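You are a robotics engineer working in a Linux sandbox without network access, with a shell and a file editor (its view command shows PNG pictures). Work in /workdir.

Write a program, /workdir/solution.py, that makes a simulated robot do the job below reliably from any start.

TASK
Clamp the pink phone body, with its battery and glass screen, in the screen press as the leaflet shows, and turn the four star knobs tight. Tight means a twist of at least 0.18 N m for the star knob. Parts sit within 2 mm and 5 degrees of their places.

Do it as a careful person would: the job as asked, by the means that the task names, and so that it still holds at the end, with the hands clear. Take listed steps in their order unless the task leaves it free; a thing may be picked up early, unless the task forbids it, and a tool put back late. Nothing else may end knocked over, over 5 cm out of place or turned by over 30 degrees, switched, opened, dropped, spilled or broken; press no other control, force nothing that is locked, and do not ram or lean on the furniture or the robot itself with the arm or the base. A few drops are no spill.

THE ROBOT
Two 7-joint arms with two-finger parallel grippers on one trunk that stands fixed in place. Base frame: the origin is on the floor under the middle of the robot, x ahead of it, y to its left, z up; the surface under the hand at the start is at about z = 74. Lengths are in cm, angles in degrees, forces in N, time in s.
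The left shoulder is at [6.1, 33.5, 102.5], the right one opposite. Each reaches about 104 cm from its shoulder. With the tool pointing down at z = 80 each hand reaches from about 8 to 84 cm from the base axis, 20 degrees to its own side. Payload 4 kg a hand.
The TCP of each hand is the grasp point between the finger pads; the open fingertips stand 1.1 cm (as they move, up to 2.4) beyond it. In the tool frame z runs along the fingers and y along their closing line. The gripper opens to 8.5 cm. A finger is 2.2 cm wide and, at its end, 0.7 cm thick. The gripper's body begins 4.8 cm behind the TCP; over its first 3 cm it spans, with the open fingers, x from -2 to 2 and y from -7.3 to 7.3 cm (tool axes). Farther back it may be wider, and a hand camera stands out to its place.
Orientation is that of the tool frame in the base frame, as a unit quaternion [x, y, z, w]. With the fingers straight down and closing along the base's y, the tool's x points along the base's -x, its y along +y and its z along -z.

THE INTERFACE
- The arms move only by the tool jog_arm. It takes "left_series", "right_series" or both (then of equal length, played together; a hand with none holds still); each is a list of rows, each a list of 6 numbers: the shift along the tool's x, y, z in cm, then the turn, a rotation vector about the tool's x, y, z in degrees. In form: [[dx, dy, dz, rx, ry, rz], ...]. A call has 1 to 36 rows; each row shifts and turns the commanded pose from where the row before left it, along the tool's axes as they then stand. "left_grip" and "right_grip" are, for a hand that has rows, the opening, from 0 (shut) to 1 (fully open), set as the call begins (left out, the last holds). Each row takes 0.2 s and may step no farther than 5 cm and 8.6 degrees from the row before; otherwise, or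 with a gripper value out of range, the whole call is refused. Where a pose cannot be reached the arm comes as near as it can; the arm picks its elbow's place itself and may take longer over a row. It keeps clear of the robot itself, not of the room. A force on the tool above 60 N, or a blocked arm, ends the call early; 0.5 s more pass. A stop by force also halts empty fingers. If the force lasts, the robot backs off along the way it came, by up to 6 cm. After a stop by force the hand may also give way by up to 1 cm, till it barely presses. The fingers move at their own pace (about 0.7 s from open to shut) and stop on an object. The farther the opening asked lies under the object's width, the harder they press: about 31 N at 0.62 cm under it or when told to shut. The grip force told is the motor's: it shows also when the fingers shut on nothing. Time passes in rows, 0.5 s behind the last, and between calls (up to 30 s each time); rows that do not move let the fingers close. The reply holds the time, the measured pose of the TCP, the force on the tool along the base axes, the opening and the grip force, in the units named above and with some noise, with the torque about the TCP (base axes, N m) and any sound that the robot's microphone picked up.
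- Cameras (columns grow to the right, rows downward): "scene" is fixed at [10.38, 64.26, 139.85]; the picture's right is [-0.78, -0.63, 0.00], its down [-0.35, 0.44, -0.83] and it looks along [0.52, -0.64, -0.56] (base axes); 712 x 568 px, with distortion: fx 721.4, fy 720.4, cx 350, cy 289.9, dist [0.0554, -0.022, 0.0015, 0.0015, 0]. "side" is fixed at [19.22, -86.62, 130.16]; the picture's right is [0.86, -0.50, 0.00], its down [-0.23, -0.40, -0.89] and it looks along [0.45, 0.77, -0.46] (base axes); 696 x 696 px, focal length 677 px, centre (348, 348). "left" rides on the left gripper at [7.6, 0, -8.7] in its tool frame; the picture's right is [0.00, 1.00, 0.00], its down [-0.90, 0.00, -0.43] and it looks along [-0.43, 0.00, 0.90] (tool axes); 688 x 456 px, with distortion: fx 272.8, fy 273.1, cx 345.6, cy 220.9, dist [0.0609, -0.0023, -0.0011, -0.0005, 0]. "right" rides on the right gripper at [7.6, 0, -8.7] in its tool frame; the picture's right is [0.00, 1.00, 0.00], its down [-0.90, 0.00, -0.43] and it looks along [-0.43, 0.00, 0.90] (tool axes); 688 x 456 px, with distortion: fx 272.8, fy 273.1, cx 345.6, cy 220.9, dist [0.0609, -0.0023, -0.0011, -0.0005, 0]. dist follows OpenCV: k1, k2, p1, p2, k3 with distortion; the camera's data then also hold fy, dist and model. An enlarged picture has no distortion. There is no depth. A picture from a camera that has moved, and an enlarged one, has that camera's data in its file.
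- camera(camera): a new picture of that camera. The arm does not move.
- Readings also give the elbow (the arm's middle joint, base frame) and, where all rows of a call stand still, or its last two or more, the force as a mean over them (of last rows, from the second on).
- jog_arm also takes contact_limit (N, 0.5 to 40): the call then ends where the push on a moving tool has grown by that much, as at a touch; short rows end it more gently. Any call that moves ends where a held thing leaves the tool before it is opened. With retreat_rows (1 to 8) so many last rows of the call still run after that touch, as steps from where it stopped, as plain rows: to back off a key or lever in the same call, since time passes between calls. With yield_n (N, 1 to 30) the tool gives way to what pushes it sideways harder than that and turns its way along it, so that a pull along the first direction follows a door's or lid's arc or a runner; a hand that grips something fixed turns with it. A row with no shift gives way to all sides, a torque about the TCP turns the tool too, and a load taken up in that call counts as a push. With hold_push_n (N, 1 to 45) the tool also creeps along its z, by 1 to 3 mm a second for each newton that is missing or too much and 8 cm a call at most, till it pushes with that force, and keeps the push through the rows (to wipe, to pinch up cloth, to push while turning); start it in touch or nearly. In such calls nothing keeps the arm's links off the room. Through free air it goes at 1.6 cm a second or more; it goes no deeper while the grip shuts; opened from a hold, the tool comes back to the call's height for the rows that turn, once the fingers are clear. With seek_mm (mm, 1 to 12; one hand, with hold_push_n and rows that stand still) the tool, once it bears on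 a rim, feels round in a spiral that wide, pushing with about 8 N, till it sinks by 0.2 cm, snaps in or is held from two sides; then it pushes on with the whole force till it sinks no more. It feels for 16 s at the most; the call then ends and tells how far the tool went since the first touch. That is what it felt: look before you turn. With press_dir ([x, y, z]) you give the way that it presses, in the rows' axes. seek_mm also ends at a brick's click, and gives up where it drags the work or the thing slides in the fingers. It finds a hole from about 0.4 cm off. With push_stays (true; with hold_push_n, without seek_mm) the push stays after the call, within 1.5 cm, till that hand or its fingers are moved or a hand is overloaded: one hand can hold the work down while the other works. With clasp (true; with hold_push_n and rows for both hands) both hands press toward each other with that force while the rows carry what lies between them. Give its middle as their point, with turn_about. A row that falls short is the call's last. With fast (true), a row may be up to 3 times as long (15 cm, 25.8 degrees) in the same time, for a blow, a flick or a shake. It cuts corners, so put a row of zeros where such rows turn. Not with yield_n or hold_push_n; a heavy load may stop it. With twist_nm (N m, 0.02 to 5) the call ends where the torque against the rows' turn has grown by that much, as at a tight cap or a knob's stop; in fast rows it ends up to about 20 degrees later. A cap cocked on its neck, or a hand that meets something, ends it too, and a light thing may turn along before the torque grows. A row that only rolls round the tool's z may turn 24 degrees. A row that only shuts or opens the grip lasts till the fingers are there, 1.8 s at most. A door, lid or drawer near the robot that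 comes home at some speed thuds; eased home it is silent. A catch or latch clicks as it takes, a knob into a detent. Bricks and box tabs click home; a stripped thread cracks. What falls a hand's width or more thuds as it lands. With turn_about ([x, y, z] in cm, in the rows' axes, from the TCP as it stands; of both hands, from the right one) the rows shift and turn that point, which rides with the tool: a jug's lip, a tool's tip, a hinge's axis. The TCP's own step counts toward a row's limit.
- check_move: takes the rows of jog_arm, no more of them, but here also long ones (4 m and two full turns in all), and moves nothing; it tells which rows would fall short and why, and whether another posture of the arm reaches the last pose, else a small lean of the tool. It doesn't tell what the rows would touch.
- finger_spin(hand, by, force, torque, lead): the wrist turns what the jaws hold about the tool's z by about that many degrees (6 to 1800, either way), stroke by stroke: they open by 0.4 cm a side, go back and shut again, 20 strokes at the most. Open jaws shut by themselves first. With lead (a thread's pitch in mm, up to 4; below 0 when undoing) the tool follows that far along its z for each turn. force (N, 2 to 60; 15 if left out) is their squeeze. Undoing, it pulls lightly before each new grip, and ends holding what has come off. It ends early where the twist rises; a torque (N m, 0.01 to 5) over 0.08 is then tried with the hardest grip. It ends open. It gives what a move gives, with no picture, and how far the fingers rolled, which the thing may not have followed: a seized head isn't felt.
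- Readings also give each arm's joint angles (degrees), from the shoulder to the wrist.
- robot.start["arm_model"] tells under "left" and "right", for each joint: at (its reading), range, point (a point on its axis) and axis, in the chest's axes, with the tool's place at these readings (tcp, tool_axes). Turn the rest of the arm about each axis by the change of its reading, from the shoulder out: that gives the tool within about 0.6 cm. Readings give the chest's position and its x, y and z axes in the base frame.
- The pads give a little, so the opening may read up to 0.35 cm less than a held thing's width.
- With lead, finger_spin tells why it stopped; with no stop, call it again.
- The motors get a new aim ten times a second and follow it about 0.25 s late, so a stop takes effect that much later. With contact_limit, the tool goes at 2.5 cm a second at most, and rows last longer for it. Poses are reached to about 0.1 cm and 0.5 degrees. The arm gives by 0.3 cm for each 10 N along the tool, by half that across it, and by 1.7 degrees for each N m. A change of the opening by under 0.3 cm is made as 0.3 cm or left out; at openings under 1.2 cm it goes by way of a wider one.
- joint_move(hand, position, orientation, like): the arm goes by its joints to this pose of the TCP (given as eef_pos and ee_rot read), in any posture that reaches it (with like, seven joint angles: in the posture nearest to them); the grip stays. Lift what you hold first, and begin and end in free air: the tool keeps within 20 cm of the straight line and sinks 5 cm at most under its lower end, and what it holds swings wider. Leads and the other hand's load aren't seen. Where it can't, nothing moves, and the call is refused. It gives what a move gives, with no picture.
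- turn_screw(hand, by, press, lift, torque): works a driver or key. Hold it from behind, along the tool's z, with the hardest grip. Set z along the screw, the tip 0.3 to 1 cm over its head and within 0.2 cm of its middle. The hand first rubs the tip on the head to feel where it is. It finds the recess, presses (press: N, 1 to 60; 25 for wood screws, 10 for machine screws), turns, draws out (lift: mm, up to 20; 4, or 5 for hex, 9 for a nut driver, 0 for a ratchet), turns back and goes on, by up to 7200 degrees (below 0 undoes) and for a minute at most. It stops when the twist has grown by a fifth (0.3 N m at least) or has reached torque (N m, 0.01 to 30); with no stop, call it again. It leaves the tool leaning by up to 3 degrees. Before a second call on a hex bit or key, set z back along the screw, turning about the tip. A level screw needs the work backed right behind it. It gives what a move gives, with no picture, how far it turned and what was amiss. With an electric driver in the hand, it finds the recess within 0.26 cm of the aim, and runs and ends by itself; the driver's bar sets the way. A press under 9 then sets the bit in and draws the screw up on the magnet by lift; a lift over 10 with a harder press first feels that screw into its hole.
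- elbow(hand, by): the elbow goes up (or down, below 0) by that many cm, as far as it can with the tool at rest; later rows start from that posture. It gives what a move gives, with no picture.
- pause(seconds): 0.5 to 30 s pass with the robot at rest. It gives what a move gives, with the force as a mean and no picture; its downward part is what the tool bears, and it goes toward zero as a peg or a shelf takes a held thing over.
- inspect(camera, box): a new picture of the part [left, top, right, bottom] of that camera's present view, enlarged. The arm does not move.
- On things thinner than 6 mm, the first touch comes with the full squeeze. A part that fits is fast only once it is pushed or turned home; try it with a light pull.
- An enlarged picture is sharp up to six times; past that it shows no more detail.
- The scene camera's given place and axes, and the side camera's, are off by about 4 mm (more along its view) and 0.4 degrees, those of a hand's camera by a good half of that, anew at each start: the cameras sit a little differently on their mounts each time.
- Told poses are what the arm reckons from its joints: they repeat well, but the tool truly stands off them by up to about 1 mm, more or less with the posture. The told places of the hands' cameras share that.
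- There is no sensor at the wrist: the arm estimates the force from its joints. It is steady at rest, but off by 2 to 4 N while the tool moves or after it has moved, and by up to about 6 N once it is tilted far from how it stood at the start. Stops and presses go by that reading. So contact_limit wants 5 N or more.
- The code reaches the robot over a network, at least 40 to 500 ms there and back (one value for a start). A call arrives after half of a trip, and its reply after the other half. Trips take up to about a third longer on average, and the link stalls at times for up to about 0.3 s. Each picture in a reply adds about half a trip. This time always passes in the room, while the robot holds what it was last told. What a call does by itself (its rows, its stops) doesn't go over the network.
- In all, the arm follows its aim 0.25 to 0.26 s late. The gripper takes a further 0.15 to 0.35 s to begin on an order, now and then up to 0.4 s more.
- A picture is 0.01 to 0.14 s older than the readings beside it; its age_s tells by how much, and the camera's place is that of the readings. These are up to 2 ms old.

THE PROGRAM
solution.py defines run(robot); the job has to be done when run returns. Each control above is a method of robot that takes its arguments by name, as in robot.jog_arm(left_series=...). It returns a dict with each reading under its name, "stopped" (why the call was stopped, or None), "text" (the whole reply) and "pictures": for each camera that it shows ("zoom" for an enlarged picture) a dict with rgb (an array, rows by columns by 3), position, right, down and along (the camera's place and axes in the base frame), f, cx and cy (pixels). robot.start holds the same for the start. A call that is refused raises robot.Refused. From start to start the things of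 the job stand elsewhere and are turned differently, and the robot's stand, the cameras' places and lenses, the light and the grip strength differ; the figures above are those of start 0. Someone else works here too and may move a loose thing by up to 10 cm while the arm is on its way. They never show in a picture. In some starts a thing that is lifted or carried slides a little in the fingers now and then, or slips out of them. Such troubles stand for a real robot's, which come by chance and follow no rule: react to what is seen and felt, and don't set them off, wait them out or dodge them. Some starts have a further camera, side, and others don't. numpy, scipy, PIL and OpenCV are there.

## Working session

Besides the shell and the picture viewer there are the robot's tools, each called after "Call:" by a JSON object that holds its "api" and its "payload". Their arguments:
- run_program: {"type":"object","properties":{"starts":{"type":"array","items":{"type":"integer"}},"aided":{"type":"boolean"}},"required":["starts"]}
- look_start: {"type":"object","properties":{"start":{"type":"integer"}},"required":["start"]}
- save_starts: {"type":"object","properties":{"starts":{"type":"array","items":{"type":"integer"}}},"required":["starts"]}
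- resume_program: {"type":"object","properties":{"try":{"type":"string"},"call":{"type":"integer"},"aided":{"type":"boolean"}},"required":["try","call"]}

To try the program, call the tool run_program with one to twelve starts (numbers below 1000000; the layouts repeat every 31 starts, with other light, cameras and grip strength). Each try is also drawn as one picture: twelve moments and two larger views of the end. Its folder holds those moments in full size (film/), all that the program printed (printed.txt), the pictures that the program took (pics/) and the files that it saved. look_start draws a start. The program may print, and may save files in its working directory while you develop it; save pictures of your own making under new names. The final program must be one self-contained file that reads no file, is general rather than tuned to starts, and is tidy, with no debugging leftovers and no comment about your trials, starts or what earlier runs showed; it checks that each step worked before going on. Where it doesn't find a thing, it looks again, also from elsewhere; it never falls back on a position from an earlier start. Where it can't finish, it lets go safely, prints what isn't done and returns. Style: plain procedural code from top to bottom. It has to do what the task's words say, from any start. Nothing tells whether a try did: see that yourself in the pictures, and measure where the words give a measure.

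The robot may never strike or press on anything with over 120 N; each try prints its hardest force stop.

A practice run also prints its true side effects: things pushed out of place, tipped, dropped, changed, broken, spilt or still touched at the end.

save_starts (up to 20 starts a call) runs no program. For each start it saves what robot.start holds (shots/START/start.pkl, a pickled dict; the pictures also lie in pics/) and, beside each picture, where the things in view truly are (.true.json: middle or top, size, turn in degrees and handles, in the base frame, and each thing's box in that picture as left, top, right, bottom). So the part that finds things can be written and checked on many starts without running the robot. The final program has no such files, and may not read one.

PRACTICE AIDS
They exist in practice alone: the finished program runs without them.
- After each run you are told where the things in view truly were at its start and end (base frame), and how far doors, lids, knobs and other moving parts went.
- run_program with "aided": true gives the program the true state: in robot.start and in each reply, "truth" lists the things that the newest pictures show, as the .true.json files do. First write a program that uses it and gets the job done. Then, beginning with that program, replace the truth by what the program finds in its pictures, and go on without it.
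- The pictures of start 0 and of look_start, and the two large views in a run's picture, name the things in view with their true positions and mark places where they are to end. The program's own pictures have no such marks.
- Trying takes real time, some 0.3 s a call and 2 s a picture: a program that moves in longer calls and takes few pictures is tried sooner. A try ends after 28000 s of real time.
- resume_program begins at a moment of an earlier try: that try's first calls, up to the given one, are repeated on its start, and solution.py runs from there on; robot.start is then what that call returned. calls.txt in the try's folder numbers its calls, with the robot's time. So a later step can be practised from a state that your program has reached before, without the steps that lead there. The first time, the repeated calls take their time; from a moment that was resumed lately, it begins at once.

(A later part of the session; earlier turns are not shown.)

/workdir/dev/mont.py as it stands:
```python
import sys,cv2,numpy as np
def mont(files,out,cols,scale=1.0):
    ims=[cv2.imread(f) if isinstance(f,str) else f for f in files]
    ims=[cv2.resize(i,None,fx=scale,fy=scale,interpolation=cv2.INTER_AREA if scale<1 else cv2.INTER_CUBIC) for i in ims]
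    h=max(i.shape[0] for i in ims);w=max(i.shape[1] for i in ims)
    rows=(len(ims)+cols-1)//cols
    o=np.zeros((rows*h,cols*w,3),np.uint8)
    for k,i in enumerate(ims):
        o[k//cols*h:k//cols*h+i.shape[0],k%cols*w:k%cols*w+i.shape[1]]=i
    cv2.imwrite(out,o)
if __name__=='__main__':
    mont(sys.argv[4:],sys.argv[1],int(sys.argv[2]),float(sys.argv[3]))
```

```bash
cd /workdir && ls runs/037_start118 | head -80; dev/lg 037_start118 190 262; cat dev/xr.py dev/build.py
```

```text
calls.txt
dbg_0040_scan.jpg
dbg_0041_sight_body.jpg
dbg_0042_sight_foam.jpg
dbg_0043_sight_guide.jpg
dbg_0044_sight_glass.jpg
dbg_0045_sight_battery.jpg
dbg_0046_sight_battery.jpg
dbg_0047_sight_battery.jpg
dbg_0048_sight_battery.jpg
dbg_0050_scan.jpg
dbg_0051_sight_battery.jpg
dbg_0052_sight_knob.jpg
dbg_0053_sight_bar.jpg
dbg_0056_scan.jpg
dbg_0057_sight_plate.jpg
dbg_0058_sight_guide.jpg
dbg_0059_sight_guide.jpg
dbg_0060_sight_knob.jpg
dbg_0061_sight_knob.jpg
dbg_0062_sight_knob.jpg
dbg_0063_sight_bar.jpg
dbg_0065_scan.jpg
dbg_0066_sight_guide.jpg
dbg_0067_sight_bar.jpg
dbg_0069_sight_guide.jpg
dbg_0077_held_guide.jpg
dbg_0079_held_guide.jpg
dbg_0080_press.jpg
dbg_0086_held_guide.jpg
dbg_0088_held_guide.jpg
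dbg_0091_press.jpg
dbg_0092_placed_guide.jpg
dbg_0094_sight_guide.jpg
dbg_0102_held_guide.jpg
dbg_0104_held_guide.jpg
dbg_0105_press.jpg
dbg_0111_held_guide.jpg
dbg_0113_held_guide.jpg
dbg_0116_press.jpg
dbg_0117_placed_guide.jpg
dbg_0119_sight_guide.jpg
dbg_0127_held_guide.jpg
dbg_0129_held_guide.jpg
dbg_0130_press.jpg
dbg_0136_held_guide.jpg
dbg_0139_held_guide.jpg
dbg_0142_press.jpg
dbg_0143_placed_guide.jpg
dbg_0145_sight_guide.jpg
dbg_0153_held_guide.jpg
dbg_0155_held_guide.jpg
dbg_0156_press.jpg
dbg_0162_held_guide.jpg
dbg_0164_held_guide.jpg
dbg_0167_press.jpg
dbg_0168_placed_guide.jpg
dbg_0171_sight_body.jpg
dbg_0179_held_body.jpg
dbg_0181_held_body.jpg
dbg_0182_press.jpg
dbg_0188_held_body.jpg
dbg_0190_held_body.jpg
dbg_0193_press.jpg
dbg_0194_placed_body.jpg
dbg_0196_sight_battery.jpg
dbg_0204_held_battery.jpg
dbg_0206_held_battery.jpg
dbg_0207_press.jpg
dbg_0215_press.jpg
dbg_0216_placed_battery.jpg
dbg_0255_press.jpg
dbg_0256_placed_battery.jpg
dbg_0257_press.jpg
dbg_0259_sight_glass.jpg
dbg_0267_held_glass.jpg
dbg_0269_held_glass.jpg
dbg_0270_press.jpg
dbg_0276_held_glass.jpg
dbg_0278_held_glass.jpg
[190] held body [0 0 0 0.12 0.05 0.02] 0.88 0.73 0.72 5.81
[193] press [0.05 0.02 0 -0.14 0.26 -0.03] 0.62 0.47 182.16
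[194] PLACED body [0.05 0.03 0.04 0.34 -0.23 0.06] 0.81 0.47 0.9
[194] PLAN battery left [0 0 -2.41 0 0 -180.] 5.4 [38.76 11.09 74.95] 0 ['seat']
[196] sight battery [38.75 11.08 74.95] [-0.01 -0.02 0.01 0 0.01 0.04] 0.85 0.81 46.09 0.71
[202] gripped 4.01 32.4 [0.03 0.02 -0.02 -0.08 0.14 -0.02]
[204] held battery [-0.09 -0.02 0.02 -0.1 -1.21 0.05] 0.87 0.8 0.72 4.01
[206] held battery [-0.06 0.01 -0.03 0.05 -0.42 -0.25] 0.8 0.7 0.52 4.01
[207] press [0.09 0.02 0 0 -0.04 0.] 0.84 0.66 33.99
[211] hover [0 0.04 0.58 0 -0.07 -0.2] [-1. -1.3 -0.5]
[212] <jog_arm> stopped in row 7 force
[212] entered [0.13 0.1 0.4 0.16 -0.56 -0.2] 0.4 [-0.6 -1.6 0.6]
[215] press [0.09 0.04 0 0.02 0.12 0.02] 0.8 0.63 58.84
[216] PLACED battery [0.14 -0.04 -0.01 -0.69 -1.71 0.36] 0.8 0.8 0.44
[220] <jog_arm> stopped in row 13 force
[220] tamped 15 0.26
[224] <jog_arm> stopped in row 14 force
[224] tamped 15 0.12
[228] <jog_arm> stopped in row 13 force
[228] tamped 15 0.36
[232] <jog_arm> stopped in row 18 force
[232] tamped 25 0.24
[236] <jog_arm> stopped in row 18 force
[236] tamped 25 0.13
[240] <jog_arm> stopped in row 17 force
[240] tamped 25 0.35
[244] <jog_arm> stopped in row 24 force
[244] tamped 36 0.24
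[248] <jog_arm> stopped in row 24 force
[248] tamped 36 0.09
[252] <jog_arm> stopped in row 24 force
[252] tamped 36 0.37
[255] press [0.1 0.1 0 0.02 0.06 0.01] 0.75 0.53 56.27
[256] PLACED battery [0.06 0.01 0.01 -1.42 0.09 1.43] 0.61 0.62 0.52
[257] press [0.04 0 0 -0.12 0.27 -0.07] 0.78 0.77 150.74
[257] phone shift [0.1 -0.07]
[257] PLAN glass left [-0.03 0 -1.98 0 0 0.] 7.2 [67.25 22.24 74.94] 0 ['seat']
[259] sight glass [67.2 22.15 74.95] [0.02 0.1 0 0 -0.04 0.01] 0.82 0.73 44.95 1.0

def run(robot):
    job=resumed(robot)
    try:
        n=0
        for kind in KINDS:
            while free_seats(job,kind) and n<3:
                fit_part(job,kind);n+=1
    except GiveUp as e: print(e)
    clear_hands(job);finish()
import glob,sys,re,base64,zlib
src=''.join(open(f).read() for f in sorted(glob.glob('/workdir/src/[a-z]_*.py')))
if len(sys.argv)>1 and sys.argv[1]=='final':
    src=''.join(l for l in src.splitlines(True) if not re.match(r'\s*(note|show|mark)\(',l))
    src=src.rstrip()+'\n'
else:
    src+=open('/workdir/dev/debug.py').read()
    for f in sys.argv[1:]:
        src+='_JOB=%r\n'%base64.b64encode(zlib.compress(open(f,'rb').read())) if f.endswith('.pkl') else open(f).read()
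compile(src,'s','exec')
open('/workdir/solution.py','w').write(src)
```

```bash
cd /workdir && d=runs/037_start118; python dev/mont.py view/m118.png 3 1 $d/dbg_0204_held_battery.jpg $d/dbg_0206_held_battery.jpg $d/dbg_0207_press.jpg $d/dbg_0215_press.jpg $d/dbg_0216_placed_battery.jpg $d/dbg_0256_placed_battery.jpg; ls $d/pics | head -3; ls $d | grep pkl; for f in runs/03[3-7]*/log.txt; do echo -n "$(dirname $f | cut -d/ -f2): "; grep -E "tamped|PLACED battery" $f | sed -e 's/\[[0-9]*\] *//' -e 's/tamped//' -e 's/PLACED battery/P/' | tr -s ' ' | tr '\n' '|' | cut -c1-260; echo; done
```

```text
000_left.json
000_left.png
000_right.json
job.pkl
job_0067.pkl
job_0092.pkl
job_0117.pkl
job_0143.pkl
job_0168.pkl
job_0194.pkl
job_0257.pkl
job_0439.pkl
job_0620.pkl
job_0802.pkl
job_0985.pkl
job_1167.pkl
job_1350.pkl
job_1530.pkl
job_1709.pkl
job_1724.pkl
job_1902.pkl
job_1939.pkl
job_1956.pkl
job_1994.pkl
job_2010.pkl
job_2047.pkl
loc_1718.pkl
loc_1724.pkl
loc_1933.pkl
loc_1939.pkl
loc_1988.pkl
loc_1994.pkl
loc_2041.pkl
loc_2047.pkl
loc_2064.pkl
loc_2070.pkl
033_start25: [215 334s] P [ 0.04 -0.05 0.26 -0.17 -0.33 0.2 ] 0.89 0.89 0.6|[219 344s] 15 0.16|[223 351s] 15 0.09|[227 358s] 15 0.2|[231 366s] 25 -0.01|[235 375s] 25 -0.04|[239 383s] 25 -0.04|[243 386s] P [ 0.02 0.06 -0.08 -0.03 0.1 0.21] 0.89 0.9 0.58|

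033_start53: [211 362s] P [-0.05 0.02 0.27 -0.07 -0.38 0.24] 0.91 0.91 0.63|[215 372s] 15 -0.02|[219 380s] 15 -0.02|[223 388s] 15 -0.03|[227 391s] P [ 0.01 0.06 -0.08 0.06 -0.03 0.15] 0.91 0.91 0.6|

033_start54: [255 396s] P [ 0. 0.02 0.29 0.61 -0.16 0.27] 0.92 0.92 0.59|[259 406s] 15 0.07|[263 413s] 15 -0.02|[268 421s] 15 -0.01|[272 423s] P [-0. 0.06 -0.07 0.2 0.01 0.08] 0.92 0.92 0.52|

033_start55: [233 331s] P [ 0.03 -0.03 0.25 -0.07 -0.39 0.32] 0.89 0.9 0.6|[237 340s] 15 -0.04|[242 348s] 15 -0.01|[247 355s] 15 -0.02|[251 358s] P [ 0.02 0.01 -0.09 0.07 0.11 0.17] 0.89 0.9 0.58|

033_start57: [213 282s] P [-0.01 -0.01 0.28 -0.05 -0.17 0.2 ] 0.91 0.91 0.63|[217 291s] 15 -0.01|[221 298s] 15 -0.02|[226 305s] 15 -0.04|[230 307s] P [ 0.03 0.06 -0.08 0.04 0.08 0.17] 0.91 0.91 0.59|

033_start62: [211 291s] P [-0.03 0.05 0.27 0.12 -0.05 0.06] 0.9 0.9 0.63|[216 300s] 15 -0.05|[220 307s] 15 -0.03|[224 313s] 15 -0.06|[228 316s] P [ 0.02 0.06 -0.09 0.06 -0.01 0.14] 0.9 0.9 0.56|

033_start63: [224 293s] P [ 0. 0.06 0.26 0.1 -0.24 0.38] 0.89 0.89 0.6|[229 302s] 15 -0.03|[233 308s] 15 -0.02|[237 315s] 15 -0.03|[241 317s] P [ 0.02 0.05 -0.1 0.05 -0.03 0.19] 0.88 0.89 0.58|

033_start64: [223 274s] P [ 0.05 0.07 0.29 0.01 -0.14 0.11] 0.9 0.91 0.62|[227 282s] 15 0.32|[231 288s] 15 0.1|[236 294s] 15 -0.01|[240 301s] 25 -0.03|[244 308s] 25 -0.03|[248 315s] 25 -0.03|[252 317s] P [ 0.02 0.06 -0.09 -0.02 -0.05 0.2 ] 0.9 0.9 0.59|[351 456s] 6 -0.08|[

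033_start65: [229 308s] P [ 0.02 -0.01 0.29 -0.01 -0.31 0.03] 0.92 0.92 0.62|[233 317s] 15 -0.03|[237 324s] 15 -0.04|[241 330s] 15 -0.04|[245 333s] P [ 0.03 0.05 -0.06 0.13 0.18 0.15] 0.92 0.92 0.6|

033_start66: [232 345s] P [ 0.03 0.02 0.25 -0.11 -0.31 0.01] 0.89 0.89 0.61|[237 355s] 15 -0.03|[241 362s] 15 -0.03|[245 369s] 15 -0.04|[249 371s] P [ 0.02 0.05 -0.11 0.03 -0. 0.19] 0.89 0.89 0.58|

033_start67: [265 313s] P [ 0.07 0.02 0.25 0.01 -0.32 0.17] 0.9 0.91 0.62|[269 321s] 15 0.17|[273 327s] 15 0.05|[277 333s] 15 -0.02|[281 335s] P [ 0.03 0.05 -0.09 0.1 0.12 0.34] 0.9 0.9 0.55|

033_start68: [211 271s] P [-0.01 -0. 0.27 -0.11 -0.12 -0.09] 0.9 0.9 0.65|[215 280s] 15 -0.02|[219 286s] 15 -0.02|[223 292s] 15 -0.01|[227 295s] P [-0. 0.05 -0.08 -0.03 0.01 0.23] 0.9 0.9 0.6|

034_start69: [321 550s] P [ 0.03 0.06 0.26 -0.08 -0.21 0.17] 0.9 0.9 0.63|[325 559s] 15 0.27|[329 566s] 15 0.27|[333 573s] 15 0.2|[337 581s] 25 0.06|[341 589s] 25 -0.02|[345 596s] 25 -0.03|[349 599s] P [ 0.03 0.05 -0.09 0.01 -0.05 0.2 ] 0.9 0.9 0.6|

034_start70: [214 271s] P [ 0.04 0.05 0.25 -0.07 -0.17 0.14] 0.89 0.89 0.56|[218 279s] 15 -0.08|[222 285s] 15 -0.05|[226 292s] 15 -0.06|[230 294s] P [ 0.03 0.05 -0.09 -0.01 0.05 0.15] 0.89 0.89 0.56|

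034_start71: [463 773s] P [ 0.03 0.01 0.24 0.07 -0.42 0.08] 0.92 0.92 0.57|[467 783s] 15 -0.02|[472 790s] 15 -0.04|[477 798s] 15 -0.04|[481 800s] P [-0.02 0.05 -0.09 0.1 0.03 0.14] 0.91 0.92 0.58|

034_start72: [245 382s] P [-0.04 0.03 0.27 0.02 -0.39 -0.17] 0.91 0.91 0.6|[250 393s] 15 -0.05|[255 401s] 15 -0.05|[260 409s] 15 -0.06|[264 411s] P [-0.07 0.05 -0.07 0.01 0.04 0.18] 0.91 0.91 0.57|

034_start73: [284 491s] P [ 0.06 0.02 0.29 -0.05 -0.06 -0.1 ] 0.89 0.89 0.65|[289 502s] 15 -0.05|[293 510s] 15 -0.03|[298 518s] 15 -0.02|[302 521s] P [ 0.03 0.05 -0.08 -0.05 0.03 0.22] 0.89 0.89 0.59|

034_start75: [223 286s] P [ 0.02 -0.03 0.3 -0.15 -0.14 0.1 ] 0.91 0.91 0.65|[228 296s] 15 -0.02|[232 302s] 15 -0.04|[236 309s] 15 -0.04|[240 312s] P [ 0.04 0.06 -0.08 -0.02 -0.02 0.15] 0.9 0.91 0.61|

034_start76: [236 333s] P [-0.04 -0.03 0.3 -0.01 -0.04 -0.29] 0.9 0.9 0.62|[240 342s] 15 -0.06|[244 348s] 15 -0.04|[248 355s] 15 -0.04|[252 357s] P [-0. 0.05 -0.07 0.04 0.14 0.03] 0.9 0.9 0.58|

034_start77: [239 362s] P [ 0.02 -0.02 0.28 -0.05 -0.16 0.33] 0.9 0.9 0.59|[243 371s] 15 -0.04|[247 377s] 15 -0.02|[251 384s] 15 -0.04|[255 387s] P [ 0.03 0.06 -0.05 0.17 0.2 0.12] 0.9 0.9 0.52|

034_start78: [228 294s] P [ 0.08 0.01 0.26 0.01 -0.16 0.17] 0.89 0.9 0.62|[232 302s] 15 0.17|[236 309s] 15 0.1|[241 316s] 15 -0.03|[246 324s] 25 -0.05|[251 332s] 25 -0.03|[256 340s] 25 -0.03|[260 343s] P [ 0.02 0.05 -0.09 0.09 0.11 0.18] 0.89 0.89 0.56|

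034_start80: [211 314s] P [ 0.01 -0.04 0.25 -0.03 -0.46 -0.15] 0.92 0.92 0.61|[215 323s] 15 -0.03|[219 330s] 15 -0.05|[223 338s] 15 -0.04|[227 340s] P [ 0.02 0.06 -0.08 0.2 0.19 0.1 ] 0.92 0.92 0.57|

034_start81: [232 395s] P [ 0.06 -0.02 0.23 -0.05 -0.36 0.2 ] 0.9 0.9 0.55|[236 406s] 15 0.15|[240 413s] 15 0.05|[245 422s] 15 -0.05|[249 425s] P [ 0.02 0.05 -0.09 0.11 0.13 0.18] 0.9 0.9 0.55|

034_start82: [250 409s] P [ 0.06 0.07 0.29 0.03 -0.12 0.16] 0.92 0.92 0.63|[254 419s] 15 0.31|[258 426s] 15 0.09|[262 433s] 15 0.24|[266 441s] 25 -0.05|[270 449s] 25 -0.02|[274 457s] 25 -0.09|[278 460s] P [ 0.02 0.05 -0.07 0.17 0.1 0.14] 0.91 0.92 0.58|

035_start71: [211 307s] P [ 0.03 0.02 0.26 -0. -0.14 0.01] 0.92 0.93 0.57|[215 315s] 15 0.14|[219 322s] 15 -0.03|[223 329s] 15 -0.07|[227 331s] P [ 0.01 0.05 -0.1 0.17 -0.01 0.12] 0.92 0.92 0.58|

035_start83: [213 315s] P [-0.01 -0.03 -0.01 0.04 0.14 0.17] 0.91 0.91 0.53|[218 326s] 15 -0.06|[222 333s] 15 -0.03|[226 340s] 15 -0.06|[230 342s] P [ 0.01 0.02 -0.1 0.26 0.18 0.14] 0.91 0.91 0.53|

035_start84: [210 378s] P [ 0.05 -0.04 0.29 -0.16 -0.13 -0.07] 0.91 0.91 0.65|[214 388s] 15 0.14|[218 396s] 15 0.05|[222 404s] 15 -0.03|[226 408s] P [ 0.02 0.02 -0.08 0.08 0.06 0.4 ] 0.91 0.91 0.59|

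035_start85: [236 351s] P [ 0.01 -0. 0.23 -0.54 -0.63 -0.28] 0.89 0.89 0.61|[240 360s] 15 0.1|[244 367s] 15 0.01|[248 374s] 15 -0.0|[252 376s] P [-0.02 0.05 -0.07 0.17 0.03 0.4 ] 0.89 0.89 0.53|

035_start86: [227 295s] P [ 0.05 0.05 0.24 -0.14 -0.33 0.36] 0.88 0.89 0.51|[231 303s] 15 0.12|[235 310s] 15 0.01|[239 316s] 15 -0.08|[243 319s] P [ 0.02 0.04 -0.09 0.08 0.18 0.13] 0.88 0.89 0.52|

035_start87: [227 309s] P [ 0.01 -0.07 0.28 -0.37 -0.2 0.02] 0.92 0.92 0.61|[232 319s] 15 0.01|[237 326s] 15 -0.03|[242 334s] 15 -0.02|[246 337s] P [ 0.04 0.05 -0.05 0.27 0.32 0.12] 0.91 0.92 0.55|

035_start88: [211 265s] P [-0.06 0.04 0.12 -0.06 0.46 0.08] 0.92 0.92 0.61|[216 273s] 15 -0.03|[220 280s] 15 -0.03|[224 286s] 15 -0.02|[228 288s] P [ 0. 0.06 -0.08 0.11 0.04 0.14] 0.91 0.92 0.61|

035_start93: [308 504s] P [ 0.02 0.01 0.24 -0.17 -0.36 0.19] 0.89 0.89 0.57|[313 515s] 15 0.02|[318 523s] 15 -0.0|[322 530s] 15 0.01|[326 533s] P [ 0.03 0.05 -0.07 -0.1 0.05 0.21] 0.89 0.89 0.61|

035_start94: [247 406s] P [ 0.02 0.06 0.27 0.01 -0.17 0.05] 0.91 0.91 0.62|[252 417s] 15 -0.04|[257 425s] 15 -0.02|[262 434s] 15 -0.04|[266 436s] P [ 0.03 0.05 -0.08 0.06 0. 0.14] 0.91 0.91 0.57|

035_start95: [229 406s] P [-0. 0.01 0.31 -0.14 -0.06 0.31] 0.92 0.93 0.62|[234 419s] 15 -0.04|[238 427s] 15 -0.04|[243 435s] 15 -0.04|[247 438s] P [ 0.01 0.05 -0.06 0.2 0.14 0.15] 0.92 0.92 0.57|

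035_start96: [228 364s] P [-0.03 0.06 0.13 0.23 0.78 0.02] 0.91 0.91 0.62|[232 374s] 15 0.22|[237 382s] 15 0.21|[241 390s] 15 0.01|[245 398s] 25 -0.02|[249 406s] 25 -0.02|[253 414s] 25 -0.01|[257 417s] P [ 0.03 0.05 -0.07 0.03 0.07 0.18] 0.91 0.91 0.62|

035_start97: [230 320s] P [-0.03 0.05 0.24 -0.1 -0.35 0.5 ] 0.88 0.88 0.53|[235 328s] 15 -0.05|[239 335s] 15 -0.04|[243 342s] 15 -0.04|[247 345s] P [ 0.02 0.03 -0.09 -0.05 0.16 0.2 ] 0.88 0.89 0.54|

036_start100: [224 350s] P [ 0.05 0.01 0.28 0.01 -0.13 0.26] 0.92 0.92 0.62|[228 360s] 15 0.19|[232 367s] 15 0.09|[236 374s] 15 -0.04|[240 382s] 25 -0.04|[244 390s] 25 -0.02|[248 398s] 25 -0.05|[252 400s] P [ 0.02 0.06 -0.08 0.19 0.1 0.18] 0.91 0.92 0.56|

036_start101: [215 278s] P [-0.01 0.04 0.25 -0. -0.22 0.1 ] 0.89 0.89 0.57|[220 286s] 15 -0.05|[224 293s] 15 -0.04|[229 300s] 15 -0.03|[233 302s] P [ 0.02 0.04 -0.09 -0.03 0.03 0.24] 0.89 0.89 0.57|

036_start102: [211 273s] P [ 0.02 0.03 0.29 -0.03 -0.14 0.4 ] 0.9 0.9 0.61|[215 280s] 15 0.24|[219 286s] 15 0.18|[223 292s] 15 0.02|[227 299s] 25 -0.01|[231 306s] 25 0.01|[235 313s] 25 -0.0|[239 316s] P [ 0.03 0.03 -0.08 0.06 0.06 0.16] 0.9 0.9 0.56|

036_start103: [274 369s] P [ 0. -0. 0.25 -0.02 -0.3 0.1 ] 0.9 0.9 0.55|[279 379s] 15 -0.05|[284 386s] 15 -0.07|[289 393s] 15 -0.04|[293 396s] P [-0.06 0.06 -0.07 0.1 0. 0.15] 0.9 0.9 0.55|

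036_start104: [262 366s] P [ 0.04 -0.01 0.24 -0.15 -0.27 0.09] 0.89 0.9 0.63|[266 375s] 15 0.18|[270 381s] 15 0.1|[274 387s] 15 -0.03|[278 394s] 25 -0.01|[282 401s] 25 -0.02|[286 408s] 25 -0.03|[290 411s] P [ 0.02 0.05 -0.09 -0.08 -0.06 0.24] 0.9 0.9 0.63|

036_start105: [212 297s] P [ 0.04 0.06 0.3 0.15 -0.16 0.2 ] 0.92 0.92 0.61|[216 306s] 15 0.18|[220 312s] 15 0.09|[225 320s] 15 -0.0|[229 327s] 25 -0.0|[233 334s] 25 -0.03|[237 342s] 25 -0.01|[241 344s] P [ 0.03 0.03 -0.06 0.18 0.1 0.02] 0.91 0.92 0.6|

036_start106: [213 335s] P [ 0.03 0.02 0.25 0.05 -0.35 0.24] 0.9 0.9 0.57|[217 345s] 15 0.15|[221 352s] 15 0.05|[225 360s] 15 -0.07|[229 363s] P [ 0.02 0.07 -0.08 0.12 0.17 0.1 ] 0.9 0.9 0.53|

036_start107: [294 509s] P [ 0.05 0.03 0.28 -0.04 -0.21 -0.09] 0.93 0.93 0.65|[298 519s] 15 -0.03|[302 526s] 15 -0.03|[306 533s] 15 -0.02|[310 536s] P [ 0.03 0.05 -0.06 0.13 0.05 0.19] 0.92 0.92 0.61|

036_start108: [217 333s] P [ 0.04 0.06 0.29 -0.02 -0.1 -0. ] 0.91 0.91 0.6|[221 342s] 15 0.24|[225 348s] 15 0.14|[229 355s] 15 0.02|[233 363s] 25 -0.02|[237 370s] 25 -0.01|[241 378s] 25 -0.04|[245 381s] P [ 0.03 0.06 -0.07 0.04 0.05 0.2 ] 0.9 0.91 0.56|

036_start109: [243 341s] P [-0. 0.03 0.28 -0.05 -0.35 0.05] 0.88 0.89 0.61|[247 350s] 15 0.16|[251 356s] 15 0.07|[256 364s] 15 -0.03|[261 372s] 25 -0.04|[266 381s] 25 -0.05|[270 389s] 25 -0.02|[274 392s] P [ 0.05 0. -0.07 -0.08 -0.02 0.19] 0.88 0.89 0.59|

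036_start98: [223 293s] P [ 0.03 0.05 0.22 -0.18 -0.65 0.33] 0.88 0.88 0.57|[227 301s] 15 0.26|[231 306s] 15 0.08|[235 313s] 15 -0.01|[239 320s] 25 -0.01|[243 326s] 25 -0.01|[247 333s] 25 -0.03|[251 336s] P [ 0.02 0.06 -0.08 -0.11 -0. 0.19] 0.88 0.89 0.58|

036_start99: [210 266s] P [-0.01 -0.01 0.1 -0.16 -0.04 0.36] 0.89 0.89 0.53|[214 274s] 15 0.0|[218 280s] 15 -0.01|[222 286s] 15 -0.0|[226 289s] P [ 0.02 0.05 -0.07 0.02 -0.03 0.23] 0.89 0.89 0.56|

037_start110: [302 499s] P [-0.01 0.02 0.32 -0.66 0. 0.13] 0.92 0.92 0.71|[307 507s] 15 -0.04|[312 514s] 15 -0.05|[316 521s] 15 -0.04|[320 523s] P [-0.03 0.03 -0.05 -0.63 0.12 0.13] 0.92 0.92 0.69|

037_start111: [213 332s] P [ 0.01 0.01 0.24 -0.13 -0.39 -0.1 ] 0.91 0.91 0.64|[218 344s] 15 -0.03|[223 352s] 15 -0.06|[228 360s] 15 -0.06|[232 363s] P [ 0.03 0.05 -0.1 0.07 0.05 0.18] 0.91 0.91 0.6|

037_start112: [210 272s] P [ 0.01 0.03 0.26 -0.19 -0.23 0.02] 0.9 0.9 0.6|[215 280s] 15 -0.05|[219 287s] 15 -0.04|[223 294s] 15 -0.02|[227 296s] P [ 0.02 0.05 -0.07 0.1 0.07 0.16] 0.9 0.9 0.55|

037_start113: [282 463s] P [-0.04 0.01 0.26 0.03 -0.32 -0.03] 0.91 0.91 0.66|[286 474s] 15 0.03|[290 481s] 15 -0.03|[294 488s] 15 -0.01|[298 490s] P [ 0.01 0.06 -0.09 0.07 -0.05 0.17] 0.91 0.91 0.61|

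037_start114: [237 313s] P [-0.06 -0.05 0.3 -0.33 -0.07 -0. ] 0.89 0.89 0.61|[241 322s] 15 -0.03|[246 328s] 15 -0.07|[251 335s] 15 -0.05|[255 338s] P [-0.03 -0.03 -0.06 0.03 0.11 0.02] 0.89 0.89 0.54|

037_start115: [232 344s] P [ 0.05 -0.01 0.25 0.02 -0.33 -0.03] 0.9 0.9 0.59|[236 353s] 15 0.17|[240 360s] 15 0.1|[244 368s] 15 -0.03|[248 376s] 25 -0.05|[252 383s] 25 -0.05|[256 391s] 25 -0.03|[260 394s] P [ 0.02 0.04 -0.08 0.03 0.01 0.43] 0.9 0.9 0.6|

037_start116: [212 292s] P [ 0.05 0.02 0.25 -0.37 -0.58 0.28] 0.89 0.9 0.57|[216 300s] 15 0.15|[220 307s] 15 0.09|[224 314s] 15 -0.04|[228 321s] 25 -0.03|[232 328s] 25 -0.06|[236 335s] 25 -0.05|[240 338s] P [ 0.02 0.06 -0.09 0.1 0.01 0.17] 0.89 0.89 0.5|

037_start117: [211 370s] P [ 0.05 -0.03 0.26 -0.09 -0.3 0.4 ] 0.89 0.89 0.61|[215 381s] 15 0.18|[219 389s] 15 0.09|[224 398s] 15 -0.04|[228 407s] 25 -0.03|[233 417s] 25 -0.04|[237 426s] 25 -0.04|[241 430s] P [ 0.01 0.06 -0.1 0.04 0.05 0.19] 0.89 0.89 0.56|

037_start118: [216 271s] P [ 0.14 -0.04 -0.01 -0.69 -1.71 0.36] 0.8 0.8 0.44|[220 279s] 15 0.26|[224 285s] 15 0.12|[228 292s] 15 0.36|[232 298s] 25 0.24|[236 306s] 25 0.13|[240 313s] 25 0.35|[244 322s] 36 0.24|[248 330s] 36 0.09|[252 339s] 36 0.37|[256 342s] P [ 0.06 0.01 0

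037_start119: [245 352s] P [-0.02 0.01 0.11 -0.57 0.39 0.23] 0.9 0.9 0.54|[250 362s] 15 -0.03|[254 368s] 15 -0.02|[259 376s] 15 -0.04|[263 378s] P [ 0.02 0.06 -0.09 0.21 0.19 0.14] 0.9 0.9 0.53|

037_start124: [212 268s] P [ 0.02 -0.01 0.24 -0.08 -0.32 0.06] 0.89 0.9 0.62|[216 276s] 15 0.18|[220 282s] 15 0.04|[224 289s] 15 -0.05|[228 291s] P [ 0.01 0.04 -0.09 -0.07 -0. 0.29] 0.89 0.9 0.64|

037_start125: [212 302s] P [ 0.01 0.02 0.11 -0.15 0.25 0.47] 0.9 0.9 0.56|[216 312s] 15 0.16|[220 318s] 15 0.07|[224 325s] 15 0.01|[228 332s] 25 -0.0|[232 340s] 25 -0.03|[236 347s] 25 -0.02|[240 350s] P [ 0.04 0.06 -0.07 0.02 0.09 0.18] 0.9 0.9 0.59|
```

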